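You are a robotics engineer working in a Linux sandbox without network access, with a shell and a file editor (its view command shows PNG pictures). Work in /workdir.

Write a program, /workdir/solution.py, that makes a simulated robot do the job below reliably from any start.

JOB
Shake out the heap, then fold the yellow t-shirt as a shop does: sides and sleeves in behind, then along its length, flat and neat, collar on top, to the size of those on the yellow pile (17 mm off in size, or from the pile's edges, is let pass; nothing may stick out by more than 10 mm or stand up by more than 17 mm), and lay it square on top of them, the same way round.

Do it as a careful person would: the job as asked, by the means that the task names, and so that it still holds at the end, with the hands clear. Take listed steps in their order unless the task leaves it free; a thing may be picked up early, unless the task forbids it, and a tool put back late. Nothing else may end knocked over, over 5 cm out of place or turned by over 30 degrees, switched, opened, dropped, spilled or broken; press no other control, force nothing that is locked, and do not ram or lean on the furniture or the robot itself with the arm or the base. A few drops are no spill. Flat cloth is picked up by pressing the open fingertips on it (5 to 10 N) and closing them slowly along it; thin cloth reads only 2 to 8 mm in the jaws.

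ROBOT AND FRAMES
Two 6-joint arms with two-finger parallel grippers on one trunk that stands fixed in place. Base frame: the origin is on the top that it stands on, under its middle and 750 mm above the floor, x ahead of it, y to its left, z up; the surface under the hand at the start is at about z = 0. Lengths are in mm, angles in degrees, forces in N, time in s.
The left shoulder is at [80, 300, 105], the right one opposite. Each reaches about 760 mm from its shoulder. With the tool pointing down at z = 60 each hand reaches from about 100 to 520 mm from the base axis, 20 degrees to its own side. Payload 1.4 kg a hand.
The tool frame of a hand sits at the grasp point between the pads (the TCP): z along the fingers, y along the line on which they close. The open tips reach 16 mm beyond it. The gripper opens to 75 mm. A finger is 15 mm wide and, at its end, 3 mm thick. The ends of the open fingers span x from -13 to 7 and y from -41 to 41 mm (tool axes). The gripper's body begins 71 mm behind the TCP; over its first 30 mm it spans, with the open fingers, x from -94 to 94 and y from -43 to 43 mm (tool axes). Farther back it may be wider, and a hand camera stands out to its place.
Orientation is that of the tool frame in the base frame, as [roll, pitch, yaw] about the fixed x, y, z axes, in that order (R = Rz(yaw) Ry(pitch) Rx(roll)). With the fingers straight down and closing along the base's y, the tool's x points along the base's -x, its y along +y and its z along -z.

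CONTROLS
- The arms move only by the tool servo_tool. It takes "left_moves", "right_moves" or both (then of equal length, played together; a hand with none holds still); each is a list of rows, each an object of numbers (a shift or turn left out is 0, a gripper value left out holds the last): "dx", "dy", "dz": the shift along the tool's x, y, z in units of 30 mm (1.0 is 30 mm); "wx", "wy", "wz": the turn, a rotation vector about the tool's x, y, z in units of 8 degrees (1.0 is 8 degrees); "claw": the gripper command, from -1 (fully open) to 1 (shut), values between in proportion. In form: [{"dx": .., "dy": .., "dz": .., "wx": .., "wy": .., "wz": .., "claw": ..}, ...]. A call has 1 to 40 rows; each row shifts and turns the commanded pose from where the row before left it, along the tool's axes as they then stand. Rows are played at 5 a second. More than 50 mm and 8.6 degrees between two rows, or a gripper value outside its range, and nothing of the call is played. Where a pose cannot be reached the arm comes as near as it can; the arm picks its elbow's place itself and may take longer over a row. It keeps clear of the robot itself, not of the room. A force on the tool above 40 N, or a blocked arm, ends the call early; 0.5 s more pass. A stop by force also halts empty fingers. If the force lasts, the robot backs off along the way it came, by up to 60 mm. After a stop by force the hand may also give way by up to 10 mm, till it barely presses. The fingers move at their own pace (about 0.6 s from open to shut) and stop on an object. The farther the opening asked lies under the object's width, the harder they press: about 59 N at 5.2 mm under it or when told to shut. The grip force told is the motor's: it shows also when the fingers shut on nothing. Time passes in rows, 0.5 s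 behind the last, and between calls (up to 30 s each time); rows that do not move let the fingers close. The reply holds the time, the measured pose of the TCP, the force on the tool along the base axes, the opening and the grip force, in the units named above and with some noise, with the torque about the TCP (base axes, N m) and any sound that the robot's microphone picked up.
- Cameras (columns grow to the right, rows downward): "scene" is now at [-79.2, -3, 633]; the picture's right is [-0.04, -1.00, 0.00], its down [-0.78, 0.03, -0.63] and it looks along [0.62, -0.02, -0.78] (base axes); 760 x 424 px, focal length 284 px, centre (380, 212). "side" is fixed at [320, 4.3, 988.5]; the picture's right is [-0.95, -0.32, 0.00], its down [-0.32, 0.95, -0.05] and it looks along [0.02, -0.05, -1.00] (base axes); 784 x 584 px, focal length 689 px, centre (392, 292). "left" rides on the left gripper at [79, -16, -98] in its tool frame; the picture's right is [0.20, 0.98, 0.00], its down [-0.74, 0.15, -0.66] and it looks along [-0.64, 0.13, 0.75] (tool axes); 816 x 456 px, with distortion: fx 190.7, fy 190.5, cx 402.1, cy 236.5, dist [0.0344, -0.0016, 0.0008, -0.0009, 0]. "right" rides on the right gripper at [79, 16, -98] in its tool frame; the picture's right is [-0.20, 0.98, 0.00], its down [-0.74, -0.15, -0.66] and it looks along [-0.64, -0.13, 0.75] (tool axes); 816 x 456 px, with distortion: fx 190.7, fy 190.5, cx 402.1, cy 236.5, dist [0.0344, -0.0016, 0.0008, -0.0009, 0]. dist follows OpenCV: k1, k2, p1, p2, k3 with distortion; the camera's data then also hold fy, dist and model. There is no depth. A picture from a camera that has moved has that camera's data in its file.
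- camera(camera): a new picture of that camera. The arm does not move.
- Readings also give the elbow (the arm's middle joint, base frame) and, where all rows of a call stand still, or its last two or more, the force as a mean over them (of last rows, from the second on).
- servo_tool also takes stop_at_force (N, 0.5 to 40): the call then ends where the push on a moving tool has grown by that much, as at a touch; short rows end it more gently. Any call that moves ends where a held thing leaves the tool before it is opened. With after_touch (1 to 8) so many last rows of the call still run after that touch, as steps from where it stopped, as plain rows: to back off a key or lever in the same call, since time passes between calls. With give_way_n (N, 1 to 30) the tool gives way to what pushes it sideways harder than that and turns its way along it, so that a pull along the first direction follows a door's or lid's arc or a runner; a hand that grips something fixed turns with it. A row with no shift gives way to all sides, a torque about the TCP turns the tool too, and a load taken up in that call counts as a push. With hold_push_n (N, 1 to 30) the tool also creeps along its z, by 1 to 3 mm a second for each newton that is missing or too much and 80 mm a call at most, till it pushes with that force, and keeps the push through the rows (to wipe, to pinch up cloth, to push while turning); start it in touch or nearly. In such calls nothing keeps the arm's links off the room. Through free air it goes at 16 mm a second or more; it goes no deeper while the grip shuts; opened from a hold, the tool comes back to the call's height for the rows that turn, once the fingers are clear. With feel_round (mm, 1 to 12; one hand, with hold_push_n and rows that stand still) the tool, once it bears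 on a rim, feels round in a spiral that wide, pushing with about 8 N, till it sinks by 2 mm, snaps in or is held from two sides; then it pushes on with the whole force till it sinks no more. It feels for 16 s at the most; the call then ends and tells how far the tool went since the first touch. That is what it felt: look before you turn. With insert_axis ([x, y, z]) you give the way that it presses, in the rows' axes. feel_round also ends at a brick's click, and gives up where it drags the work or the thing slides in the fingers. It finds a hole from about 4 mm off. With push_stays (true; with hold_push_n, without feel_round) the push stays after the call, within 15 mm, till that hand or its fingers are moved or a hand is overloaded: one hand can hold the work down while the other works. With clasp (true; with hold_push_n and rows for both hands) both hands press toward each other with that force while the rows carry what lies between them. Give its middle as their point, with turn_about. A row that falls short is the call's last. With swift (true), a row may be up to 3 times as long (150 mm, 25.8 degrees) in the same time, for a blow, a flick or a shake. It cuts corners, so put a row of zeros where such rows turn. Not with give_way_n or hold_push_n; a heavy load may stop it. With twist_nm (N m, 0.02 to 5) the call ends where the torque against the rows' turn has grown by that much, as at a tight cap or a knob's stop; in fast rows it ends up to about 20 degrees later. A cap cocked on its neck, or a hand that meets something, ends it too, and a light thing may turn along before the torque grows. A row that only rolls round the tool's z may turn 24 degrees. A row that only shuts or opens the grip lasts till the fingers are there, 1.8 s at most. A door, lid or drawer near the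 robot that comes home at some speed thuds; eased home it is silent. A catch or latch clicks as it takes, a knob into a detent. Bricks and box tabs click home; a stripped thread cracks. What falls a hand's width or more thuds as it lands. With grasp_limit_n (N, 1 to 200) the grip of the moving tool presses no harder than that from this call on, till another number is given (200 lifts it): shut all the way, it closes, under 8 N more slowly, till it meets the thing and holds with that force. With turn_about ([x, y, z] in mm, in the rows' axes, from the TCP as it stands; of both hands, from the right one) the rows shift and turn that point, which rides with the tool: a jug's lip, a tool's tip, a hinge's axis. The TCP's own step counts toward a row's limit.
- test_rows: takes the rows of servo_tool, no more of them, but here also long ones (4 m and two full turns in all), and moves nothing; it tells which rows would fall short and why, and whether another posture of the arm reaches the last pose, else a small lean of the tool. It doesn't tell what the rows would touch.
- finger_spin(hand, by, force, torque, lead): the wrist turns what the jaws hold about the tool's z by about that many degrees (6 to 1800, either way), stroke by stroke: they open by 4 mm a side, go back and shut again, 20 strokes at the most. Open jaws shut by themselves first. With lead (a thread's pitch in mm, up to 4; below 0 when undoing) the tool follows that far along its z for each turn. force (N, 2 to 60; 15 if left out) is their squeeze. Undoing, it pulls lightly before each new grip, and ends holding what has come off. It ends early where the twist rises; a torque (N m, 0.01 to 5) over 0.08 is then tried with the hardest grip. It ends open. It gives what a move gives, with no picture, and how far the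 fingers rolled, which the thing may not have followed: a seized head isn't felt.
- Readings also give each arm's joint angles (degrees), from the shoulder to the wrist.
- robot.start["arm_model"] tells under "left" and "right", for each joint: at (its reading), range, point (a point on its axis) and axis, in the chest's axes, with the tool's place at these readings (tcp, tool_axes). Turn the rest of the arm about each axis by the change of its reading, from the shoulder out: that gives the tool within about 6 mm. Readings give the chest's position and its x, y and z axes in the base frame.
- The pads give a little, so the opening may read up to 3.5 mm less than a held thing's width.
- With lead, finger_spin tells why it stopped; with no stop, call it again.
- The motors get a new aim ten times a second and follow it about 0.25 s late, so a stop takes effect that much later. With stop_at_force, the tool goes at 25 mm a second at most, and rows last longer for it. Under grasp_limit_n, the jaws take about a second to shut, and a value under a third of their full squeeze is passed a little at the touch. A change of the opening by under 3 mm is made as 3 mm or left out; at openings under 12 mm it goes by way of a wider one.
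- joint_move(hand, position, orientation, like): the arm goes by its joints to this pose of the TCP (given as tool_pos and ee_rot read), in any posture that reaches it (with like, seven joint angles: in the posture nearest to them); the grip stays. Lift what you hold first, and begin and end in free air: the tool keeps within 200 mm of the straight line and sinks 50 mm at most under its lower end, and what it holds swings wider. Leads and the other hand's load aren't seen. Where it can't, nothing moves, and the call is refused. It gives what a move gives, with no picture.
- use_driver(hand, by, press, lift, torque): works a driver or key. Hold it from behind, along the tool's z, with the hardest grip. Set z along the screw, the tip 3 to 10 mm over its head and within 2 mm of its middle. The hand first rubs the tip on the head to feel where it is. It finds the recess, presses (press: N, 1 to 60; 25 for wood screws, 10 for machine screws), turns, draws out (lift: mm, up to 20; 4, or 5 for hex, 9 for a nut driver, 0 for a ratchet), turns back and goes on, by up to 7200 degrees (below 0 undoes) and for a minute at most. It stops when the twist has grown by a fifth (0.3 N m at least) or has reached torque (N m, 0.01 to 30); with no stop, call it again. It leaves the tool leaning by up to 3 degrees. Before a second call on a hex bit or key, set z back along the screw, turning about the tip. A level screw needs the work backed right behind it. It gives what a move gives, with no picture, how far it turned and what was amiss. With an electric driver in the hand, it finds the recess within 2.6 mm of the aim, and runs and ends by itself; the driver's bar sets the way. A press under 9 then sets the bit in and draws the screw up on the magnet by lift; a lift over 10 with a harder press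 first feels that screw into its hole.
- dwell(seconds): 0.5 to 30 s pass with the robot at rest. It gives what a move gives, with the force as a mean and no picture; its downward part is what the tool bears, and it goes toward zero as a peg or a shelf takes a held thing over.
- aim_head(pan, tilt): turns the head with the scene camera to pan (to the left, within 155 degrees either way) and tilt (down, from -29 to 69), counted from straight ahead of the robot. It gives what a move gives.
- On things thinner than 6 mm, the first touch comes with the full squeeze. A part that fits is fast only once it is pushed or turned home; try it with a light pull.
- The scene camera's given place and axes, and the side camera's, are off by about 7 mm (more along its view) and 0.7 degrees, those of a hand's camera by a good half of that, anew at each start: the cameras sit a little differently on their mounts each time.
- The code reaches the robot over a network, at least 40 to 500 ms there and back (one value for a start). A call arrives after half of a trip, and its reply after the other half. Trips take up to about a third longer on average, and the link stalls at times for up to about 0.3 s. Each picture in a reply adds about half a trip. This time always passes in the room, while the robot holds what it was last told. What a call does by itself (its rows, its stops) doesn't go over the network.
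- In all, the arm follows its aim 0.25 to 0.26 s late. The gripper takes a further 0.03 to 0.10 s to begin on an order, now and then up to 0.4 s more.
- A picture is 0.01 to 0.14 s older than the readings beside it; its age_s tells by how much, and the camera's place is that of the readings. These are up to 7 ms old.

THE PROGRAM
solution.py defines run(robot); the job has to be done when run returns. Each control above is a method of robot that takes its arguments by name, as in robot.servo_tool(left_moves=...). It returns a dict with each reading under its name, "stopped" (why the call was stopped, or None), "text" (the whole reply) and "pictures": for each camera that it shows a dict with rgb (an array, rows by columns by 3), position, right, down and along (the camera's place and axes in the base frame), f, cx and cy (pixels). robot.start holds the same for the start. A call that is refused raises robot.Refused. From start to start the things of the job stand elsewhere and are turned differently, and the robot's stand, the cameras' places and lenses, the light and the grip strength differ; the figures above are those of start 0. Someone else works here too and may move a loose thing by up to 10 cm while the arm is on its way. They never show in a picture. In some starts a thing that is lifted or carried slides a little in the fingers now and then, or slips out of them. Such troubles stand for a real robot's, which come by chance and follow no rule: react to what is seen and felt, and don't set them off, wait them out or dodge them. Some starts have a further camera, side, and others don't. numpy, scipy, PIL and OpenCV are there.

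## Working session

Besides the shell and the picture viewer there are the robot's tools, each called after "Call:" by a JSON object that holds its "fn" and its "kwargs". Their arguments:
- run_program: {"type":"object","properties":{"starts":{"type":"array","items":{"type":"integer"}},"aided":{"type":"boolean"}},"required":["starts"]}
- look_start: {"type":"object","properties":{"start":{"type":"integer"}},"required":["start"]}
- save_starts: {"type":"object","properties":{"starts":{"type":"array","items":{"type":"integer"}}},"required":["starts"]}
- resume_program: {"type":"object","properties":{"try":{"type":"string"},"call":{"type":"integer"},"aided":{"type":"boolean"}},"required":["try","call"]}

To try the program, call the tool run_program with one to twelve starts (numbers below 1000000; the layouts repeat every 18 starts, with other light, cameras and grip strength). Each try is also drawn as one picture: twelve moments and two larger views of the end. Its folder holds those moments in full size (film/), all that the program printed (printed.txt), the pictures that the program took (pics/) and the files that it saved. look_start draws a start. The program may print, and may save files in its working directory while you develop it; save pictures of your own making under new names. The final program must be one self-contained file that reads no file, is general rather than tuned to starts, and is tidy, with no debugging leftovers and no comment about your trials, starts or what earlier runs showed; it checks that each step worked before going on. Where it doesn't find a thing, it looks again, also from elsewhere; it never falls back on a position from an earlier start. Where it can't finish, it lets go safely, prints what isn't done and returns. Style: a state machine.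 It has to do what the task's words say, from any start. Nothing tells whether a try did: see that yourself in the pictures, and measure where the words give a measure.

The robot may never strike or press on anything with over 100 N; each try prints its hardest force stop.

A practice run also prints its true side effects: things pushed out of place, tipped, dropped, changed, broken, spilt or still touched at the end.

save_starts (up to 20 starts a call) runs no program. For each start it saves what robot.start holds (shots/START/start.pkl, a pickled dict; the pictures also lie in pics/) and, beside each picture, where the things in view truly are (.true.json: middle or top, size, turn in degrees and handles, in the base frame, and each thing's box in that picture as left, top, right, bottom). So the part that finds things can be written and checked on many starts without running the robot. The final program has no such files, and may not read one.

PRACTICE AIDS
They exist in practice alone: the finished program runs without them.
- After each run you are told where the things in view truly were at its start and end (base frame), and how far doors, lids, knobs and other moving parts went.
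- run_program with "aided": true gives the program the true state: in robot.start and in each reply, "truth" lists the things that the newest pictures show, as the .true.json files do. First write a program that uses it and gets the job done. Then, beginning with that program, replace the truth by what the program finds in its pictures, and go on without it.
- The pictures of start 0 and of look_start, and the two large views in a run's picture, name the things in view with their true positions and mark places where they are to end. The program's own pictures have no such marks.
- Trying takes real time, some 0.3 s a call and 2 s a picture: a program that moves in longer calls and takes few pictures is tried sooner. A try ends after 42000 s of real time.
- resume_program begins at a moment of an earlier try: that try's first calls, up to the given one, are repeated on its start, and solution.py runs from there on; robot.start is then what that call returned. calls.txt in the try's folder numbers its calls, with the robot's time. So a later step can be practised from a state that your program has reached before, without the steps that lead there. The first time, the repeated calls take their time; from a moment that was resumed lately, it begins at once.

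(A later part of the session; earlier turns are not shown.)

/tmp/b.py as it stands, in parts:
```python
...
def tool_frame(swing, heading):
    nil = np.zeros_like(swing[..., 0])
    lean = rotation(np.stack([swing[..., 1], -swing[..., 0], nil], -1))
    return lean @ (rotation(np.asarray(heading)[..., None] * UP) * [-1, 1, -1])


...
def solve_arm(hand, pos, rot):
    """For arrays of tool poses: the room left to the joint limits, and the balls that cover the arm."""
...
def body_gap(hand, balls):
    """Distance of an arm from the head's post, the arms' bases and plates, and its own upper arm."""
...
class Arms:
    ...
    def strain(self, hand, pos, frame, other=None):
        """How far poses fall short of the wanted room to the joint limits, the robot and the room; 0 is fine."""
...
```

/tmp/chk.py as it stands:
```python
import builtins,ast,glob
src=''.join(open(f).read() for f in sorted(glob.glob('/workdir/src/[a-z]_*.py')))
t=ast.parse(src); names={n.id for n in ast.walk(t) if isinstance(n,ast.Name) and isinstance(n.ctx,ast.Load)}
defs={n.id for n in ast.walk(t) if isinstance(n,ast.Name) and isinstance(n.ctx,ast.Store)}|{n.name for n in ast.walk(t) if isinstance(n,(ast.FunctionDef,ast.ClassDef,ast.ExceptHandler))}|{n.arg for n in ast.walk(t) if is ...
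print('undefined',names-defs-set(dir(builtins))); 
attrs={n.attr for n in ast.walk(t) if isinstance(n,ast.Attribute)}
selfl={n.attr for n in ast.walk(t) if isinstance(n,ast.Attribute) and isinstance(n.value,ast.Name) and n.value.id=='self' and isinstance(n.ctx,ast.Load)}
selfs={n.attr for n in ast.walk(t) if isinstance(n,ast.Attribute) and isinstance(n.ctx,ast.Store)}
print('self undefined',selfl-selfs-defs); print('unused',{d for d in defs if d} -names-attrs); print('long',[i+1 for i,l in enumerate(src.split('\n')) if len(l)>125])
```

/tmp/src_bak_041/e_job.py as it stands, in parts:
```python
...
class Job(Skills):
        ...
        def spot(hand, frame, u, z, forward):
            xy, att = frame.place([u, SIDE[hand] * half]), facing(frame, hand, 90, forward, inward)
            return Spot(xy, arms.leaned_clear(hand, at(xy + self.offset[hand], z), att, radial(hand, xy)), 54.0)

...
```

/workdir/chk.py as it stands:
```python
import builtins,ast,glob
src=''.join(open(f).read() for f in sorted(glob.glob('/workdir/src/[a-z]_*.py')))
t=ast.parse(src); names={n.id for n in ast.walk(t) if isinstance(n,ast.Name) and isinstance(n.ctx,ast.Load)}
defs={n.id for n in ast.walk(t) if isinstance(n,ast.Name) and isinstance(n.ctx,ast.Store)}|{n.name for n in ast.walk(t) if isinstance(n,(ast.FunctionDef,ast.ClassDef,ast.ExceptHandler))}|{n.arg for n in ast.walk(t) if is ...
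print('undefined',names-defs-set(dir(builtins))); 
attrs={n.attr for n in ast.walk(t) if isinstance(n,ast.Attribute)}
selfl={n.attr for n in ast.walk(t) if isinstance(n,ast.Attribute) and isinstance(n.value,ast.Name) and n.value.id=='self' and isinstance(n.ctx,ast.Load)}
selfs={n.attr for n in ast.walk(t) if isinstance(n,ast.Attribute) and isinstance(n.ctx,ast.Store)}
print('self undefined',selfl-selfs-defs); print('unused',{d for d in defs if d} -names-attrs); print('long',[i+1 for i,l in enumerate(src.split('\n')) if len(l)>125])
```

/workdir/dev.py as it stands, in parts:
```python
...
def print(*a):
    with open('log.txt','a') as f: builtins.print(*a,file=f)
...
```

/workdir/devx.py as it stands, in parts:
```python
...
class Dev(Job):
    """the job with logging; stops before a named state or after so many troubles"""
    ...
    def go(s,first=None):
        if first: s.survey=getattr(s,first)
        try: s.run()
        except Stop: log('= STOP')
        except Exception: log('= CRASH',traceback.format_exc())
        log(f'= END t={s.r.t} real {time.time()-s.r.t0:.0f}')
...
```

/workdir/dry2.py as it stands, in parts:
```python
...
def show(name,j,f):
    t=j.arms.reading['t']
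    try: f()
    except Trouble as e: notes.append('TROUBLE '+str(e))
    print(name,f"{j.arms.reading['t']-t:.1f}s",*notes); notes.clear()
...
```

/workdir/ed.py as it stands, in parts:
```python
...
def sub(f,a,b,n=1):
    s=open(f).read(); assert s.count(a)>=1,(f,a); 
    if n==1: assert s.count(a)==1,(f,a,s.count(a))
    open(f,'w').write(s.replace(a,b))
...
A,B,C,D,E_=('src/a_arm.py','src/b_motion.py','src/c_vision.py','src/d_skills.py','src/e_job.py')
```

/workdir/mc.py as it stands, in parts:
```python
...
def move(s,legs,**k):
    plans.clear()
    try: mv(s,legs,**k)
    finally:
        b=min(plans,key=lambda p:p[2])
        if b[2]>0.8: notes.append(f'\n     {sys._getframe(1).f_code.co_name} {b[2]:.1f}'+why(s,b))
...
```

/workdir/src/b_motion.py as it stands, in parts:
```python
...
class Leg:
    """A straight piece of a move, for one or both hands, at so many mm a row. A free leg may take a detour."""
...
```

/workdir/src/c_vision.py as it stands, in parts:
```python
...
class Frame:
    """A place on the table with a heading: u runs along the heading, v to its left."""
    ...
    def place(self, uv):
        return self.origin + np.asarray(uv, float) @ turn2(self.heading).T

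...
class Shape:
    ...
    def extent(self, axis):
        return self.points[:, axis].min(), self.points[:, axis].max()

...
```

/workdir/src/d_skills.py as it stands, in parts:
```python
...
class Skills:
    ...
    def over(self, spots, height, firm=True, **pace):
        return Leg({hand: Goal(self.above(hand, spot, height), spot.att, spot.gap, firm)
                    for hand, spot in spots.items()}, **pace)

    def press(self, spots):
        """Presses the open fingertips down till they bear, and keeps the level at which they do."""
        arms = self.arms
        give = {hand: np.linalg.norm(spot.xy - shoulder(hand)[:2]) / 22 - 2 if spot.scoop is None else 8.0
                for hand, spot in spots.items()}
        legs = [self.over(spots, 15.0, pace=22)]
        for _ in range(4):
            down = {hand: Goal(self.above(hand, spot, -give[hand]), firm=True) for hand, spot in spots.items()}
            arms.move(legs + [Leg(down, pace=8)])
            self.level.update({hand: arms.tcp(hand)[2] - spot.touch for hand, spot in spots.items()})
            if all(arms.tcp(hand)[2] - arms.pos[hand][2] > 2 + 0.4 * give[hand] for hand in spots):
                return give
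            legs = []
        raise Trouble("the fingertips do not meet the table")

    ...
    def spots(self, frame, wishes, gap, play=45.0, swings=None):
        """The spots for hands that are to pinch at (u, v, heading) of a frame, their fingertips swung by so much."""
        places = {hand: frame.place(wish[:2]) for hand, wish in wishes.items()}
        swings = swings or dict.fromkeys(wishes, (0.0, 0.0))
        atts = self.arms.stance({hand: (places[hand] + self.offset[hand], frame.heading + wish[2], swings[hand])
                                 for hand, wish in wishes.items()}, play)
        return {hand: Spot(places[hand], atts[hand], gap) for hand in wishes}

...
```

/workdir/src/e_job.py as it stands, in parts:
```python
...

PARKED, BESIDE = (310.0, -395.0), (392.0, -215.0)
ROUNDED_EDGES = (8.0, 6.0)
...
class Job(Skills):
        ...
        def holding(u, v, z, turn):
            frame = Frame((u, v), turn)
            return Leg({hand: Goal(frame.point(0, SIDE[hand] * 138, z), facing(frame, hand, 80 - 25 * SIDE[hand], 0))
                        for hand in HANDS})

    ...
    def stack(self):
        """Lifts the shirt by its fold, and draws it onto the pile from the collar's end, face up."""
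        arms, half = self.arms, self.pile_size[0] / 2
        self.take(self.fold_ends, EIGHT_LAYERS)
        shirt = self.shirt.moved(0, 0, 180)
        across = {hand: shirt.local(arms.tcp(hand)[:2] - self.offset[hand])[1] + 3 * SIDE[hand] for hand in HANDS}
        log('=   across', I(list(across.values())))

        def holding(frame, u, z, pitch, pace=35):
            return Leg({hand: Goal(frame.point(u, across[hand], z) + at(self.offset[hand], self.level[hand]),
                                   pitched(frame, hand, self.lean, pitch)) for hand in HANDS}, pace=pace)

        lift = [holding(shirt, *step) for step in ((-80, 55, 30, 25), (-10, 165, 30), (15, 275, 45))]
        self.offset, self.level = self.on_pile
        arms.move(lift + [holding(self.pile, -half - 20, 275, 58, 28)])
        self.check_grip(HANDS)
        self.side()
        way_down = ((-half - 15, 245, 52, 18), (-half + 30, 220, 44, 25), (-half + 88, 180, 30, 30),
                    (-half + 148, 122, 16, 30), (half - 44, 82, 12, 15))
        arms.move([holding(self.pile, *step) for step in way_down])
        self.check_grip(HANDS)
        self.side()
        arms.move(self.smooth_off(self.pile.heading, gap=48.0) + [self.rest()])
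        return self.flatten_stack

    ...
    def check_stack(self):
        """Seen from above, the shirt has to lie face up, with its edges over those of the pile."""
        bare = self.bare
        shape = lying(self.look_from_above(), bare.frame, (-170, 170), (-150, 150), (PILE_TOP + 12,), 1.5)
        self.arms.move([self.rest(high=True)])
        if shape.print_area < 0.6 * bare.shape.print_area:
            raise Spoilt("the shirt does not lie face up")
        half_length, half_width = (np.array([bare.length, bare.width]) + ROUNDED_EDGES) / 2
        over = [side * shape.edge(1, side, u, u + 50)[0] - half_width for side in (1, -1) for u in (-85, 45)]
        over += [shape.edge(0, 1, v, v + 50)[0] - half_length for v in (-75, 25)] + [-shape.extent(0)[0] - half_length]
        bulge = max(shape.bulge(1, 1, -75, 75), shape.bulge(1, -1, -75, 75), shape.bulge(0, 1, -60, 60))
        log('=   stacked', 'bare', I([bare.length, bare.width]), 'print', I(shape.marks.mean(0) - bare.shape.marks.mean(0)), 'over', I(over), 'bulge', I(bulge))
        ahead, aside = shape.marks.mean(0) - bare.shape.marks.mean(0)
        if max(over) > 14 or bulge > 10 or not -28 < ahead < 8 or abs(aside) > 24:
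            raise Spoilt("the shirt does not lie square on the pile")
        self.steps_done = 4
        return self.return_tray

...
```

```bash
cd /workdir && cat mc.py; cat ed.py; ls runs | tail -20; sed -n 1,200p runs/068*/log.txt | cut -c1-260 | tail -90
```

```text
"""Monte Carlo of the crowded two-hand moves: mc.py stack|len N seed"""
import sys,os; os.chdir('/workdir'); ARGS=sys.argv[1:]; sys.argv=['x']; sys.path.insert(0,'/workdir')
exec(open('/workdir/dry5.py').read().split("for kind in sys")[0])
mv=Arms.move; worst=[]
def why(s,out):
    P={h:solve_arm(h,t[:,:3],tool_frame(t[:,3:5],t[:,5])) for h,t in out[0].items()}; o=''
    if len(P)==2:
        gg=ball_gap(P['left'][1],P['right'][1]); k=gg[1:].argmin()+1; M=np.linalg.norm(P['left'][1][k][:,None]-P['right'][1][k],axis=-1)-BALL_RADII[:,None]-BALL_RADII
        if gg[k]<8: o+=f" arms {gg[k]:.0f}@{k}/{out[1]} balls {I(np.unravel_index(M.argmin(),M.shape))}"
    for h,(sl,Bl) in P.items():
        b=body_gap(h,Bl); t=(Bl[...,3:,2]-BALL_RADII[3:]).min(-1)
        for n,v,lim in (('slack',sl,3),('body',b,8),('table',t,8)):
            if v.min()<lim: o+=f' {h[0]}-{n} {v.min():.0f}@{v.argmin()}/{out[1]}'
    return o.replace(', ',',')
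def plan3(s,legs,start=None):
    out=plan(s,legs,start); plans.append(out); return out
plans=[]; Arms.plan=plan3
def move(s,legs,**k):
    plans.clear()
    try: mv(s,legs,**k)
    finally:
        b=min(plans,key=lambda p:p[2])
        if b[2]>0.8: notes.append(f'\n     {sys._getframe(1).f_code.co_name} {b[2]:.1f}'+why(s,b))
Arms.move=move
rng=np.random.default_rng(int(ARGS[2]))
for n in range(int(ARGS[1])):
    j=J('plain'); off={h:rng.normal(0,9,2)+[0,-5*SIDE[h]] for h in HANDS}; j.offset=dict(off); j.level={h:rng.normal(0,4) for h in HANDS}
    def take(f,*a):
        sp=f(None); j.pinch(sp,None); return sp
    j.take=take
    if ARGS[0]=='stack':
        e=rng.uniform(80,98); pose=(rng.normal(380,10),rng.normal(5,18),180+rng.normal(2,5))
        j.pile=Frame((392+rng.normal(0,8),-220+rng.normal(0,8)),rng.normal(0,4)); j.on_pile=({h:off[h]+rng.normal(0,6,2) for h in HANDS},{h:rng.normal(0,4) for h in HANDS})
        if n==0: e=85; pose=(386,33,188); j.offset=off=dict(left=np.array([4.,-9]),right=np.array([-8.,0])); j.pile=Frame((385,-214),-1); j.on_pile=(dict(left=np.array([6.,-3]),right=np.array([3.,-6])),dict(left=1,right=-2))
        j.shirt=Frame(pose[:2],pose[2]); g['Folded']=lambda sc,f,h:D(frame=f); g['lying']=lambda *a:D(edge=lambda ax,sg,*k:[e*sg if ax else -105])
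        show(f'{I(pose)} e{e:.0f} {I(list(off.values()))}',j,j.stack)
    else:
        e=rng.uniform(76,88); pose=(rng.normal(124,11),rng.normal(-3,12),rng.normal(2,4)); j.shirt=Frame(pose[:2],pose[2])
        g['Spread']=lambda sc,f,h:D(frame=f,length=430,half=88,shape=D(edge=lambda ax,sg,*k:[e*sg if ax else 0],width=lambda *a:176)); j.shoulder_corner=lambda h,f,g:np.array([358,92*SIDE[h]])
        show(f'{I(pose)} e{e:.0f} {I(list(off.values()))}',j,j.fold_length)
    sys.stdout.flush()
import re
def sub(f,a,b,n=1):
    s=open(f).read(); assert s.count(a)>=1,(f,a); 
    if n==1: assert s.count(a)==1,(f,a,s.count(a))
    open(f,'w').write(s.replace(a,b))
def between(f,a,b,new):
    s=open(f).read(); i=s.index(a); k=s.index(b,i+1); open(f,'w').write(s[:i]+new+s[k:])
A,B,C,D,E_=('src/a_arm.py','src/b_motion.py','src/c_vision.py','src/d_skills.py','src/e_job.py')
065_start203
065_start208
065_start209
065_start210
065_start212
065_start213
066_start0
067_start216
067_start217
067_start220
067_start222
067_start223
067_start224
067_start225
067_start226
067_start229
067_start230
067_start232
067_start233
068_start232
=   retry a move was stopped
 #78 [355s t=333.5]    | l3 [286,70,99] e[-1,1,63] a[31,-41,-95] F[0,0,-2] g29.4/0 | r3 [288,-43,100] e[1,0,64] a[27,27,104] F[0,0,-3] g29.7/0
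 #79 [359s t=336.9]    | l14 [330,318,230] e[43,249,129] a[24,-33,-95] F[-2,-2,-3] g29.4/0 | r14 [329,-320,229] e[42,-278,128] a[31,31,112] F[-2,0,-2] g29.7/0
 #80 [360s t=] camera scene  [[490,33,2],[492,63,2],[374,8,8],[389,53,15]] n[474,51,2] open 0.25 top 34.0
=   fold end [-106, 61]
=   fold end [-104, -60]
 #81 [363s t=341.2]    | l17 [279,81,64] e[-51,-239,-166] a[26,2,4] F[0,0,2] g64.2/0 | r17 [295,-38,65] e[-35,282,-165] a[26,-2,-4] F[-2,-4,-1] g63.7/0
 #82 [364s t=] camera left 
 #83 [364s t=] camera right 
    match left [280, 81] offset [4, -10] level 2 moved 11
    match right [295, -39] offset [-9, -4] level 1 moved 10
 #84 [366s t=343.1]    | l5 [286,68,36] e[7,-13,-29] a[27,-37,-96] F[-6,5,11] g63.9/0 | r5 [287,-43,31] e[-9,-5,-34] a[27,27,103] F[-1,-3,5] g63.7/0
 #85 [366s t=343.9]    | l1 [286,68,36] e[2,-3,9] a[31,-41,-96] F[-4,3,6] g63.9/0 | r1 [287,-43,31] e[0,0,4] a[27,27,103] F[-3,-2,9] g63.5/0
    match left [280, 81] offset [4, -9] level 3 moved 2
    match right [295, -39] offset [-8, 0] level -3 moved 5
 #86 [367s t=344.7]    | l1 [282,72,44] e[-2,2,17] a[31,-41,-96] F[-1,-1,-2] g64.2/0 | r1 [286,-46,40] e[-1,-3,17] a[27,27,103] F[0,1,-2] g63.7/0
 #87 [368s t=346.1]    | l4 [286,70,36] e[2,-1,-12] a[31,-41,-96] F[-2,-1,5] g63.9/0 | r4 [289,-38,30] e[3,5,-12] a[27,27,103] F[-3,-2,9] g63.5/0
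 #88 [437s t=353.3]    | l7 [299,74,29] e[15,2,1] a[31,-41,-96] F[-1,1,1] g7.8/11 | r7 [302,-35,23] e[15,3,0] a[27,27,103] F[0,0,1] g8.3/14
=   across [64, -61]
= TROUBLE Blocked no clear way for the arm | line ['move']
 #89 [452s t=354.9]    | l3 [298,78,87] e[0,1,62] a[31,-41,-96] F[-2,2,-2] g29.9/0 | r3 [302,-39,80] e[0,-1,61] a[27,27,103] F[1,2,-2] g30.1/0
 #90 [457s t=358.0]    | l13 [332,321,229] e[34,244,140] a[24,-34,-96] F[-2,0,-3] g29.9/0 | r13 [329,-320,229] e[27,-282,145] a[34,34,103] F[0,1,-1] g30.1/0
= clear_pile t=358.0 #90
 #91 [458s t=359.7]    | l5 [272,321,397] e[-58,1,167] a[26,2,4] F[-1,1,-3] g29.9/0 | r5 [269,-321,399] e[-61,-1,169] a[26,-2,-4] F[0,-2,3] g30.1/0
 #92 [459s t=] camera scene  [[495,33,2],[496,65,2],[380,9,8],[396,54,16]] n[480,52,2] open 0.25 top 34.0
 #93 [600s t=375.4]    | l18 [387,36,33] e[117,-284,-367] a[62,6,5] F[1,0,2] g7.4/27
 #94 [620s t=377.2]    | l6 [384,35,294] e[-1,2,264] a[8,-6,-39] F[-4,4,-7] g7.1/26
 #95 [629s t=378.3]    | r3 [268,-321,464] e[-2,-1,64] a[62,-6,-5] F[0,-1,-4] g30.1/0
 #96 [642s t=380.1]    | r6 [329,-320,231] e[59,0,-234] a[69,-7,-5] F[-2,-1,-1] g30.1/0
 #97 [653s t=381.4]    | l4 [339,70,413] e[-46,38,113] a[32,-26,-39] F[1,-1,2] g7.1/26
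 #98 [668s t=383.4]    | l7 [341,68,140] e[1,-2,-280] a[51,-42,-39] F[-3,2,-2] g7.1/26
 #99 [675s t=384.4]    | l1 [341,69,140] e[1,-1,0] a[8,-6,-39] F[-1,0,0] g45.1/0
 #100 [679s t=386.1]    | l6 [330,321,226] e[-10,251,86] a[8,-6,-39] F[-1,-1,-1] g45.1/0
= park_tray t=386.1 #100
 #101 [681s t=387.9]    | l5 [270,321,397] e[-60,1,167] a[26,2,4] F[0,-1,-2] g45.1/0 | r5 [269,-321,399] e[-61,-1,169] a[26,-2,-4] F[-1,-3,-1] g30.1/0
 #102 [682s t=389.2] aim_head  
 #103 [682s t=] camera scene  [[390,61,1],[351,57,14],[285,20,6],[340,70,42]] n[357,74,5] open 0.2 top 73.0
 #104 [684s t=391.9]    | r9 [381,-340,71] e[111,-20,-329] a[62,-6,-5] F[-4,1,-1] g21.2/0
 #105 [685s t=] camera right 
 #106 [686s t=393.6]    | r5 [382,-320,27] e[1,18,-43] a[0,16,-6] F[1,0,1] g21.2/0
 #107 [687s t=394.6]    | r2 [381,-316,24] e[-1,2,-1] a[0,16,-6] F[-1,0,0] g6.4/15
 #108 [691s t=397.4]    | r11 [314,-499,24] e[-68,-186,-1] a[0,16,-6] F[-2,2,0] g3.0/28
 #109 [693s t=398.1]    | r1 [312,-497,24] e[1,-4,-2] a[0,16,-5] F[3,-2,1] g3.2/29
 #110 [694s t=399.9]    | r6 [309,-514,147] e[2,-27,121] a[0,16,-5] F[-2,4,-4] g16.1/0
 #111 [696s t=401.8]    | l7 [271,321,398] e[1,1,-2] a[62,6,5] F[0,-1,-1] g45.1/0 | r7 [270,-322,398] e[-41,190,248] a[22,16,-5] F[0,-2,-2] g16.1/0
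 #112 [696s t=403.1] aim_head  
 #113 [697s t=] camera scene  [[390,61,1],[351,57,14],[285,20,6],[340,70,42]] n[357,74,5] open 0.2 top 73.0
=   tray [3, 9] 2 twist -5
= grab_heap t=403.1 #113
 #114 [697s t=404.1]    | l1 [271,321,398] e[1,1,-2] a[62,6,5] F[0,1,0] g45.1/0 | r1 [269,-322,398] e[-1,-2,-2] a[62,-6,-5] F[-1,-2,-1] g16.1/0
 #115 [698s t=405.8] aim_head  
 #116 [699s t=] camera scene  [[390,61,1],[351,57,14],[285,20,6],[340,70,42]] n[357,74,5] open 0.2 top 73.0
 #117 [701s t=409.7]    | l14 [287,48,229] e[17,-272,-171] a[62,6,5] F[1,0,1] g75.0/0
 #118 [702s t=] camera left 
 #119 [721s t=414.2]    | l10 [312,45,74] e[27,-1,-156] a[17,-20,-48] F[0,0,0] g3.0/54
= hang t=414.2 #119
 #120 [743s t=418.0]    | l16 [331,19,539] e[18,-23,463] a[7,-7,-46] F[1,2,-2] g3.0/54 | r16 [328,-322,230] e[58,-2,-170] a[62,-6,-5] F[0,0,0] g16.1/0
 #121 [751s t=419.5]    | l4 [331,18,540] e[1,-2,-10] a[65,-67,-46] F[0,1,-3] g3.0/54
 #122 [757s t=420.7] aim_head  
 #123 [757s t=] camera scene  [[406,-40,427],[401,28,371],[311,31,215],[270,-30,271]] n[421,-9,257] open 0.11 top 561.0
=   hang area 32k print 0 at None depths [0, 349, 346, 364, 0, 0] half 0 tilt/dep/w/over/mid [-6, 352, 102, 20, 16]
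 #124 [791s t=426.8]    | l25 [331,320,229] e[1,300,-321] a[65,-67,-46] F[-1,0,-1] g44.6/0
 #125 [791s t=428.0] aim_head  
 #126 [792s t=] camera scene  [[484,210,2],[407,220,2],[275,112,1],[308,47,22]] n[388,64,2] open 0.26 top 73.0
 #127 [795s t=430.9]    | r11 [298,74,49] e[-32,394,-181] a[26,-2,-4] F[2,3,1] g41.9/0
 #128 [796s t=] camera right 
    match right [296, 78] offset [4, -3] level -2 moved 3
 #129 [809s t=432.9]    | r6 [300,76,24] e[1,4,-22] a[4,3,38] F[0,2,10] g41.6/0
    match right [296, 78] offset [0, -4] level 6 moved 5
 #130 [815s t=433.6]    | r1 [299,76,41] e[-1,1,43] a[4,3,38] F[-3,-5,-2] g41.9/0
 #131 [828s t=435.4]    | r6 [295,74,25] e[-5,0,-12] a[4,3,38] F[3,4,7] g41.6/0
 #132 [891s t=442.0]    | r3 [295,76,24] e[-1,3,18] a[4,3,38] F[0,1,6] g4.1/10
= hang t=442.0 #132
 #133 [919s t=445.7]    | l16 [331,320,228] e[1,0,-2] a[26,2,4] F[0,0,-1] g44.6/0 | r16 [329,-20,544] e[32,-93,538] a[4,3,38] F[-1,-2,-8] g3.9/11
 #134 [934s t=447.4]    | r4 [326,-20,550] e[-4,0,0] a[65,67,46] F[-2,-1,-7] g3.9/10
 #135 [942s t=448.6] aim_head  
 #136 [943s t=] camera scene  [[340,-45,254],[363,74,95],[383,-15,129],[348,-8,534]] n[298,-35,359] open 0.13 top 570.0
=   hang area 35k print 0 at None depths [0, 0, 329, 449, 470, 443] half 0 tilt/dep/w/over/mid [40, 395, 96, 38, -224]
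 #137 [966s t=452.3]    | r14 [423,-210,271] e[93,-190,-279] a[65,67,46] F[4,0,2] g3.9/10
 #138 [973s t=453.5] aim_head  
 #139 [974s t=] camera scene  [[448,-184,1],[372,59,2],[376,-38,1],[424,-219,246]] n[418,-216,52] open 0.24 top 276.0
 #140 [988s t=456.0]    | l9 [351,20,49] e[21,-300,-181] a[26,2,4] F[2,-2,2] g41.6/0
 #141 [989s t=] camera left 
    match left [345, 22] offset [7, -6] level 1 moved 3
 #142 [1000s t=457.7]    | l5 [354,17,19] e[3,-3,-31] a[0,0,-36] F[4,-4,10] g41.6/0
    match left [345, 22] offset [9, -4] level 1 moved 2
 #143 [1047s t=464.3]    | l3 [353,16,19] e[0,-1,16] a[0,0,-36] F[0,1,6] g4.8/13
= stretch t=464.3 #143
 #144 [1070s t=467.6]    | l14 [400,130,483] e[50,113,481] a[0,0,-36] F[-3,1,-7] g4.6/11 | r14 [398,-132,488] e[-26,78,218] a[34,8,14] F[-3,-1,-6] g3.9/10
 #145 [1075s t=468.4]    | l1 [401,148,486] e[1,18,-4] a[72,-36,-27] F[0,-1,3] g4.6/12 | r1 [398,-152,488] e[-2,-22,-2] a[72,36,27] F[1,1,5] g3.9/10
```

```bash
cd /workdir && cp -r src /tmp/src_bak_068 && python - <<'E'
exec(open('/workdir/ed.py').read())
sub(E_,"(15, 275, 45))]","(15, 275, 39))]")
sub(E_,"-half - 20, 275, 58, 28)","-half - 20, 275, 39, 28)")
sub(E_,"""((-half - 15, 245, 52, 18), (-half + 30, 220, 44, 25), (-half + 88, 180, 30, 30),""","""((-half - 15, 245, 35, 18), (-half + 30, 220, 32, 25), (-half + 88, 180, 27, 30),""")
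E
(OMP_NUM_THREADS=1 timeout 400 python mc.py stack 22 1 > /tmp/mc1.txt 2>&1 &) ; OMP_NUM_THREADS=1 timeout 400 python mc.py stack 22 2 > /tmp/mc2.txt 2>&1; sleep 5; cat /tmp/mc1.txt /tmp/mc2.txt | cut -c1-230; grep -n -B6 -A2 "a move was stopped" runs/068*/log.txt runs/067_start233/log.txt | cut -c1-330
```

```text
[386, 33, 188] e85 [[4, -9], [-8, 0]] 20.3s
[378, -3, 183] e93 [[-2, -5], [-2, 17]] 19.7s
[381, 6, 179] e89 [[2, -4], [-11, -1]] 19.2s
[382, -3, 183] e95 [[0, -16], [-3, 5]] 19.2s
[368, 21, 185] e84 [[-3, -18], [-1, 1]] 20.1s
[379, 17, 188] e96 [[-20, -6], [0, -8]] 19.2s
[365, -39, 185] e95 [[0, -5], [-6, 9]] 19.0s
[369, 31, 182] e81 [[3, -7], [-8, 2]] 19.8s
[380, 21, 181] e98 [[-10, -13], [-4, 20]] 20.0s
[386, 29, 184] e93 [[1, -5], [2, -10]] 20.5s
[382, 15, 177] e90 [[-4, 6], [9, -19]] 19.0s
[376, 1, 180] e90 [[-3, 0], [-6, 3]] 19.0s
[383, -20, 186] e97 [[-10, -12], [3, 9]] 19.4s
[387, -3, 178] e81 [[6, -8], [3, 2]] 20.0s
[411, -8, 178] e91 [[0, -5], [8, -3]] 19.2s
[381, 19, 183] e86 [[4, -3], [-6, -8]] 19.2s
[394, -6, 178] e92 [[1, -8], [13, 5]] 20.1s
[391, 5, 184] e95 [[-3, -7], [-9, -3]] 11.4s 
     stack 4.5 TROUBLE no clear way for the arm
[389, 5, 174] e83 [[-12, -9], [2, 11]] 19.2s
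[385, 18, 193] e86 [[9, -12], [0, 5]] 21.9s
[391, 15, 178] e87 [[1, 9], [0, 14]] 19.4s
[389, 12, 188] e83 [[7, -17], [-5, 1]] 21.1s
[386, 33, 188] e85 [[4, -9], [-8, 0]] 20.3s
[401, -24, 173] e97 [[-8, 3], [2, 8]] 19.0s
[390, 1, 189] e92 [[-10, -9], [2, 21]] 19.4s
[386, -14, 174] e80 [[2, -8], [-7, 11]] 11.8s 
     stack 3.7 TROUBLE no clear way for the arm
[379, -9, 181] e94 [[-8, 11], [3, 9]] 19.2s
[384, 21, 185] e85 [[0, -9], [-6, -1]] 19.4s
[380, 2, 186] e91 [[8, -6], [-9, 20]] 20.3s
[372, 9, 180] e92 [[-7, 0], [-4, 24]] 19.8s
[379, -20, 178] e83 [[-8, -9], [0, 2]] 20.1s
[367, 25, 186] e96 [[3, -2], [-8, 14]] 20.0s 
     hover 1.2 
     press 0.9
[369, 31, 173] e96 [[3, 3], [-2, -1]] 19.9s
[370, 26, 189] e83 [[12, -4], [1, 3]] 20.7s
[386, -36, 183] e92 [[10, -10], [-4, 31]] 20.1s
[372, -17, 191] e85 [[-16, -8], [7, 4]] 19.4s
[395, 20, 181] e85 [[-4, -17], [-14, -4]] 20.4s
[376, 26, 182] e82 [[-4, -22], [-10, -4]] 19.6s
[379, 12, 184] e94 [[14, 7], [-5, 5]] 19.7s
[376, -27, 179] e86 [[-9, -3], [-10, 16]] 19.6s
[393, -2, 183] e93 [[-9, -20], [10, 4]] 19.7s
[360, -34, 181] e94 [[-5, -4], [-4, 8]] 19.5s
[384, 10, 180] e84 [[-2, -9], [6, -4]] 19.6s
[372, -30, 182] e96 [[7, -16], [16, 7]] 18.8s
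runs/068_start232/log.txt-105- #75 [346s t=] camera left 
runs/068_start232/log.txt-106- #76 [347s t=] camera right 
runs/068_start232/log.txt-107-    match left [278, 82] offset [6, -10] level 2 moved 8
runs/068_start232/log.txt-108-    match right [295, -40] offset [-9, -4] level 1 moved 3
runs/068_start232/log.txt-109- #77 [349s t=332.3]   stopped in row 5 (left hand): the force on the tool passed its limit at 40 N (the readings are from after the stop); the commanded pose is now the measured one | l5 [287,69,36] e[8,4,-28] a[28,-37,-95] F[0,0,-2] g63.5/0 | r5 [288,-42,36] e[5,1,-29] a[27,27,104] F[0,0,-1] g63.7/
runs/068_start232/log.txt-110-   >> stopped in row 5 (left hand): the force on the tool passed its limit at 40 N (the readings are from after the stop); the commanded pose is now the measured one
runs/068_start232/log.txt:111:=   retry a move was stopped
runs/068_start232/log.txt-112- #78 [355s t=333.5]    | l3 [286,70,99] e[-1,1,63] a[31,-41,-95] F[0,0,-2] g29.4/0 | r3 [288,-43,100] e[1,0,64] a[27,27,104] F[0,0,-3] g29.7/0
runs/068_start232/log.txt-113- #79 [359s t=336.9]    | l14 [330,318,230] e[43,249,129] a[24,-33,-95] F[-2,-2,-3] g29.4/0 | r14 [329,-320,229] e[42,-278,128] a[31,31,112] F[-2,0,-2] g29.7/0
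--
runs/067_start233/log.txt-497- #348 [5985s t=] camera left 
runs/067_start233/log.txt-498- #349 [5986s t=] camera right 
runs/067_start233/log.txt-499-    match left [292, 73] offset [8, 10] level -8 moved 8
runs/067_start233/log.txt-500-    match right [306, -76] offset [-3, 24] level 3 moved 8
runs/067_start233/log.txt-501- #350 [5998s t=773.0]   stopped in row 4 (left hand): the force on the tool passed its limit at 40 N (the readings are from after the stop); the commanded pose is now the measured one | l4 [300,82,26] e[-1,6,-29] a[29,-41,-98] F[-1,0,-1] g64.1/0 | r4 [302,-52,39] e[5,6,-27] a[29,24,100] F[0,0,0] g63
runs/067_start233/log.txt-502-   >> stopped in row 4 (left hand): the force on the tool passed its limit at 40 N (the readings are from after the stop); the commanded pose is now the measured one
runs/067_start233/log.txt:503:=   retry a move was stopped
runs/067_start233/log.txt-504- #351 [6020s t=775.0]    | l3 [300,84,87] e[0,2,61] a[29,-40,-98] F[-1,-1,-3] g30.1/0 | r3 [302,-53,102] e[-1,-1,63] a[29,24,100] F[0,0,-2] g29.6/0
runs/067_start233/log.txt-505- #352 [6027s t=778.7]    | l13 [327,320,229] e[27,238,138] a[29,-40,-98] F[-1,-1,-2] g30.1/0 | r13 [331,-320,228] e[29,-269,123] a[29,24,100] F[1,0,0] g29.6/0
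```

```bash
cd /workdir && python - <<'E'
exec(open('/workdir/ed.py').read())
sub(D,"""        legs = [self.over(spots, 15.0, pace=22)]
""","""        pace = 8 if all(spot.scoop is None for spot in spots.values()) else 4.5
        legs = [self.over(spots, 15.0, pace=2.75 * pace)]
""")
sub(D,"arms.move(legs + [Leg(down, pace=8)])","arms.move(legs + [Leg(down, pace=pace)])")
E
sed -n 1,60p dry5.py
```

```text
exec(open('/workdir/dry4.py').read().split("if __name__=='__main__':\n for")[0])
g=globals(); realFolded=Folded
EDGES={'plain':((0,555),(90,425),(180,190),(-90,900)),'slant':((-45,895),(45,398),(135,428),(-135,350))}
def J(kind):
    j=job(); prep(j); j.pile_size=np.array([227,187.]); g['table_edges']=lambda v:[(direction(a),o) for a,o in EDGES[kind]]; j.survey(); j.top=lambda:0; return j
for kind in sys.argv[1:] or EDGES:
    j=J(kind); B=j.bench; print('=====',kind,I(B.origin),B.heading)
    for half,tilt,dep in ((240,0,215),(225,4,260),(150,0,420),(165,30,390),(165,-30,330),(220,0,340),(220,20,400),(190,-24,300)):
        j=J(kind); j.arms.move([j.abreast(400,half,490)]); j.half_span=half; j.drape=D(tilt=tilt,middle=-2*tilt,depth=dep)
        show(f'lay {half} {tilt} {dep}',j,j.lay_lower_edge)
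    for holder in HANDS:
      for L in (200,320,520):
        j=J(kind); j.holder=holder; j.holds_end=True; j.arms.move([Leg({holder:Goal(np.array([300,50*SIDE[holder],30.]),attitude(-40*SIDE[holder]),0.)},free=True)])
        j.look_at_hanging=lambda h:D(t=(0,550-L)); j.take=lambda f:tip_take(j,*((-20,-60) if kind=='slant' and j.holder=='left' else (20,30)))(f); show(f'hang {holder} {L}',j,j.hang)
        if L>400:
            j.tauten=lambda *a:j.arms.move([j.abreast(400,230,490)]) or 230; show('  stretch',j,j.stretch); show('  trade',j,j.trade)
    for name in ('turn_over','spread'):
        j=J(kind); j.arms.gap=dict(left=0.,right=0.); j.arms.move([j.along_hem(BASE,420,146,490,82)]); j.half_span=146; show(name,j,getattr(j,name))
    for fr in (Frame((330,-110),66),Frame((330,0),0),B.moved(122,0)):
        j=J(kind); sp=j.spots(fr,{h:(0,SIDE[h]*142,-90*SIDE[h]) for h in HANDS},34.)
        j.take=lambda f:j.pinch(sp,None); j.half_span=142; j.look_at_hanging=lambda h:D(depths=lambda:[0],print_depth=lambda:None)
        show(f'take {I(fr.origin)} {fr.heading} {[I(s.att) for s in sp.values()]}',j,j.take_hem)
    def take(f,*a):
        sp=f(None); j.pinch(sp,None); return sp
    for reach,vv in ((180,0),(220,0),(210,-22),(210,22)):
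        j=J(kind); j.shirt=B.moved(130,vv,-vv/5); j.sides_open=list(HANDS); j.take=take
        g['lying']=lambda *a:D(border=lambda ax,sg,*k:np.array([[u,sg*reach] for u in range(240,340,5)],float),edge=lambda ax,sg,lo,hi:[(158 if lo<100 else 110)*sg])
        show(f'side {reach}',j,j.fold_side); show('side',j,j.fold_side)
    for hx,hy,off,e in ((120,12,((3,-20),(0,-10)),80),(135,0,((0,0),(0,0)),78),(125,-10,((-12,-8),(-10,12)),80),(135,0,((5,10),(5,-10)),82)):
        j=J(kind); j.shirt=B.moved(hx,hy,1); j.offset={h:np.array(o,float) for h,o in zip(HANDS,off)}
        g['Spread']=lambda sc,f,h:D(frame=f,length=430,half=88,shape=D(edge=lambda ax,sg,*k:[e*sg if ax else 0],width=lambda *a:176))
        j.take=take; j.shoulder_corner=lambda h,f,g:np.array([358,92*SIDE[h]])
        show(f'len {off}',j,j.fold_length)
    for o in ((372,0,188),(405,-10,175)):
        j=J(kind); j.shirt=B.moved(*o); g['Folded']=lambda sc,f,h:D(frame=f); show('flatten',j,j.flatten)
        j.pile=B.moved(*PARKED); j.sight_rim=lambda:(j.arms.move([Leg(j.rim_goal(j.pile,150,10,22.)),Leg(j.rim_goal(j.pile,70,6))]),j.pile)[1]
        j.arms.move([j.rest(high=True)]); show('slide',j,lambda:j.slide_tray(Frame((392,-225 if kind=='plain' else -260),1)))
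        j.find_pile=lambda:(D(light=0,sample=lambda *a:np.ones((175,164))),None); j.picture=lambda c:D(light=0,sample=lambda *a:np.zeros((175,164)))
        j.arms.move([j.rest(high=True)]); realShape=Shape; g['Shape']=lambda *a:D(tip=lambda w,d:np.array([12,-47*np.sign(w[1])])); show('sight',j,j.sight_pile); g['Shape']=realShape
        g['lying']=lambda *a:D(edge=lambda ax,sg,*k:[88*sg if ax else -108]); j.take=take
        show('stack',j,j.stack); show('pats',j,j.flatten_stack); show('above',j,lambda:(j.look_from_above(),j.arms.move([j.rest(high=True)])))
```

```bash
cd /workdir && cat > /tmp/dbg.py <<'E'
import sys
src=open('/workdir/mc.py').read()
src=src.replace("        show(f'{I(pose)} e{e:.0f} {I(list(off.values()))}',j,j.stack)","        if n==3: print(j.pile.origin,j.pile.heading,j.on_pile); show(f'{I(pose)} e{e:.0f} {I(list(off.values()))}',j,j.stack)")
src=src.replace("        if b[2]>0.8:","""        if b[2]>2:
            for h,t in b[0].items():
                oth=solve_arm(OTHER[h],b[0][OTHER[h]][:,:3],tool_frame(b[0][OTHER[h]][:,3:5],b[0][OTHER[h]][:,5]))[1]
                st=s.strain(h,t[:,:3],tool_frame(t[:,3:5],t[:,5]),oth); st0=s.strain(h,t[:,:3],tool_frame(t[:,3:5],t[:,5])); sl,Bl=solve_arm(h,t[:,:3],tool_frame(t[:,3:5],t[:,5]))
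                for k in range(len(t)): print(h,k,I(t[k]),round(st[k],1),round(st0[k],1),round(sl[k]),round(body_gap(h,Bl)[k]))
        if b[2]>0.8:""")
sys.argv=['x','stack','4','2']
exec(src)
E
OMP_NUM_THREADS=1 python /tmp/dbg.py | head -90
```

```text
[ 372.5 -210.4] 0.2951734383330651 ({'left': array([11.5, -7.6]), 'right': array([-11.4,  13.7])}, {'left': -0.30635365174878626, 'right': -5.016746647894523})
left 0 [250, -151, 275, 32, -45, -105, 1] 0.0 0.0 32 169
left 1 [252, -151, 265, 31, -45, -105, 0] 0.0 0.0 34 170
left 2 [254, -151, 255, 29, -44, -104, 0] 0.0 0.0 36 170
left 3 [255, -151, 245, 28, -44, -104, 0] 0.2 0.0 38 166
left 4 [262, -151, 241, 28, -44, -103, 0] 0.0 0.0 38 168
left 5 [268, -151, 238, 28, -44, -103, 0] 0.0 0.0 39 170
left 6 [274, -151, 234, 27, -44, -103, 0] 0.0 0.0 39 172
left 7 [281, -151, 230, 27, -44, -103, 0] 0.0 0.0 39 174
left 8 [287, -151, 227, 27, -44, -103, 0] 0.0 0.0 39 176
left 9 [294, -151, 223, 26, -44, -102, 0] 0.0 0.0 39 178
left 10 [300, -151, 220, 26, -44, -102, 0] 0.0 0.0 39 179
left 11 [310, -151, 213, 25, -44, -102, 0] 0.0 0.0 39 180
left 12 [320, -151, 206, 25, -44, -102, 0] 0.0 0.0 38 181
left 13 [329, -151, 200, 24, -43, -101, 0] 0.0 0.0 38 181
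left 14 [339, -151, 193, 23, -43, -101, 0] 0.0 0.0 37 182
left 15 [349, -151, 186, 23, -43, -101, 0] 0.0 0.0 36 183
left 16 [358, -151, 180, 22, -43, -100, 0] 0.0 0.0 35 185
left 17 [368, -151, 170, 21, -43, -100, 0] 0.0 0.0 34 187
left 18 [378, -151, 160, 19, -43, -99, 0] 0.0 0.0 32 189
left 19 [388, -151, 151, 18, -43, -98, 0] 0.0 0.0 30 192
left 20 [398, -151, 141, 16, -43, -97, 0] 0.0 0.0 28 195
left 21 [408, -151, 131, 15, -43, -97, 0] 0.0 0.0 25 195
left 22 [418, -151, 122, 13, -42, -96, 0] 0.0 0.0 22 194
left 23 [427, -151, 112, 12, -42, -95, 0] 0.0 0.0 20 193
left 24 [436, -151, 102, 12, -42, -95, 0] 0.0 0.0 19 192
left 25 [444, -150, 92, 11, -42, -95, 0] 0.0 0.0 16 192
left 26 [453, -150, 82, 10, -42, -94, 0] 0.0 0.0 14 191
right 0 [228, -265, 270, 74, 32, 98, 1] 0.0 0.0 9 101
right 1 [230, -265, 260, 69, 31, 104, 0] 0.0 0.0 9 94
right 2 [231, -265, 250, 68, 31, 108, 0] 0.0 0.0 7 87
right 3 [233, -265, 240, 66, 30, 109, 0] 1.6 1.6 7 81
right 4 [239, -265, 236, 56, 28, 105, 0] 3.7 3.7 18 85
right 5 [246, -264, 233, 46, 26, 99, 0] 2.4 2.4 27 92
right 6 [252, -264, 229, 37, 25, 97, 0] 0.9 0.9 21 99
right 7 [259, -264, 226, 33, 24, 99, 0] 0.1 0.1 19 103
right 8 [265, -264, 222, 32, 24, 103, 0] 0.0 0.0 19 105
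right 9 [272, -264, 219, 31, 24, 105, 0] 0.0 0.0 20 107
right 10 [278, -264, 215, 30, 23, 103, 0] 0.0 0.0 20 111
right 11 [288, -264, 208, 33, 24, 99, 0] 0.0 0.0 26 115
right 12 [297, -264, 202, 34, 24, 96, 0] 0.0 0.0 29 121
right 13 [307, -264, 195, 33, 24, 96, 0] 0.0 0.0 31 126
right 14 [317, -264, 188, 32, 24, 96, 0] 0.0 0.0 32 132
right 15 [326, -264, 182, 31, 24, 96, 0] 0.0 0.0 33 139
right 16 [336, -264, 175, 30, 24, 96, 0] 0.0 0.0 33 146
right 17 [346, -264, 165, 29, 23, 95, 0] 0.0 0.0 32 152
right 18 [356, -264, 156, 27, 23, 95, 0] 0.0 0.0 32 160
right 19 [366, -264, 146, 25, 23, 95, 0] 0.0 0.0 32 168
right 20 [376, -264, 136, 24, 23, 94, 0] 0.0 0.0 32 176
right 21 [386, -264, 127, 22, 23, 94, 0] 0.0 0.0 32 185
right 22 [396, -264, 117, 20, 23, 93, 0] 0.0 0.0 32 194
right 23 [405, -264, 107, 19, 23, 93, 0] 0.0 0.0 32 202
right 24 [413, -264, 97, 18, 23, 93, 0] 0.0 0.0 31 203
right 25 [422, -264, 87, 17, 23, 93, 0] 0.0 0.0 31 204
right 26 [431, -264, 77, 16, 23, 93, 0] 0.0 0.0 31 204
[386, -14, 174] e80 [[2, -8], [-7, 11]] 12.4s 
     stack 3.7 TROUBLE no clear way for the arm
```

```bash
cd /workdir && python - <<'E'
exec(open('/workdir/ed.py').read())
sub(E_,"(392.0, -215.0)","(398.0, -215.0)")
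sub('mc.py',"Frame((392+rng","Frame((398+rng")
sub(E_,"""        bulge = max(shape.bulge(1, 1, -75, 75), shape""","""        over += [side * extent - half_width - 3 for side, extent in zip((-1, 1), shape.extent(1))]
        bulge = max(shape.bulge(1, 1, -75, 75), shape""")
E
(OMP_NUM_THREADS=1 timeout 200 python mc.py stack 20 1 > /tmp/mc1.txt 2>&1 &) ; OMP_NUM_THREADS=1 timeout 200 python mc.py stack 20 2 > /tmp/mc2.txt 2>&1; sleep 5; cat /tmp/mc1.txt /tmp/mc2.txt | grep -v "^\[" | cut -c1-230; grep -h "=   tray" runs/067*/log.txt | head -60
cat > solution.py <<'E'
exec(open('/workdir/devx.py').read())
@guarded
def run(robot):
    j=Dev(robot); j.limit=900; j.unfold_limit=650; j.max_troubles=7; j.go()
E
python - <<'E'
print([(s,s%18) for s in range(234,270)])
print(sorted(s%18 for s in (216,217,220,222,223,224,225,226,229,230,232,233)))
E
```

```text
     stack 4.6 TROUBLE no clear way for the arm
     stack 3.2 TROUBLE no clear way for the arm
     hover 1.2 
     press 0.9
[(234, 0), (235, 1), (236, 2), (237, 3), (238, 4), (239, 5), (240, 6), (241, 7), (242, 8), (243, 9), (244, 10), (245, 11), (246, 12), (247, 13), (248, 14), (249, 15), (250, 16), (251, 17), (252, 0), (253, 1), (254, 2), (255, 3), (256, 4), (257, 5), (258, 6), (259, 7), (260, 8), (261, 9), (262, 10), (263, 11), (264, 12), (265, 13), (266, 14), (267, 15), (268, 16), (269, 17)]
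[0, 1, 4, 6, 7, 8, 9, 10, 13, 14, 16, 17]
```

```bash
cd /workdir && python - <<'E'
exec(open('/workdir/ed.py').read())
sub(E_,"""        arms.move(lift + [holding(self.pile, -half - 20, 275, 39, 28)])
""","""        near = max(-half - 20, 246 - self.pile.place([0, across["right"]])[0] - self.offset["right"][0])
        arms.move(lift + [holding(self.pile, near, 275, 39, 28)])
""")
sub(E_,"((-half - 15, 245, 35, 18),","((near + 5, 245, 35, 18),")
E
(OMP_NUM_THREADS=1 timeout 200 python mc.py stack 30 1 > /tmp/mc1.txt 2>&1 &) ; OMP_NUM_THREADS=1 timeout 200 python mc.py stack 30 2 > /tmp/mc2.txt 2>&1; sleep 5; cat /tmp/mc1.txt /tmp/mc2.txt | grep -B1 -v "^\[" | cut -c1-230; cat /tmp/mc1.txt /tmp/mc2.txt | wc -l; python chk.py
```

```text
[367, 25, 186] e96 [[3, -2], [-8, 14]] 20.6s 
     hover 1.2 
     press 0.9
62
undefined {'log', 'I'}
self undefined set()
unused {'_', 'run', 'Job'}
long [1078, 1319, 1394, 1462, 1573]
```

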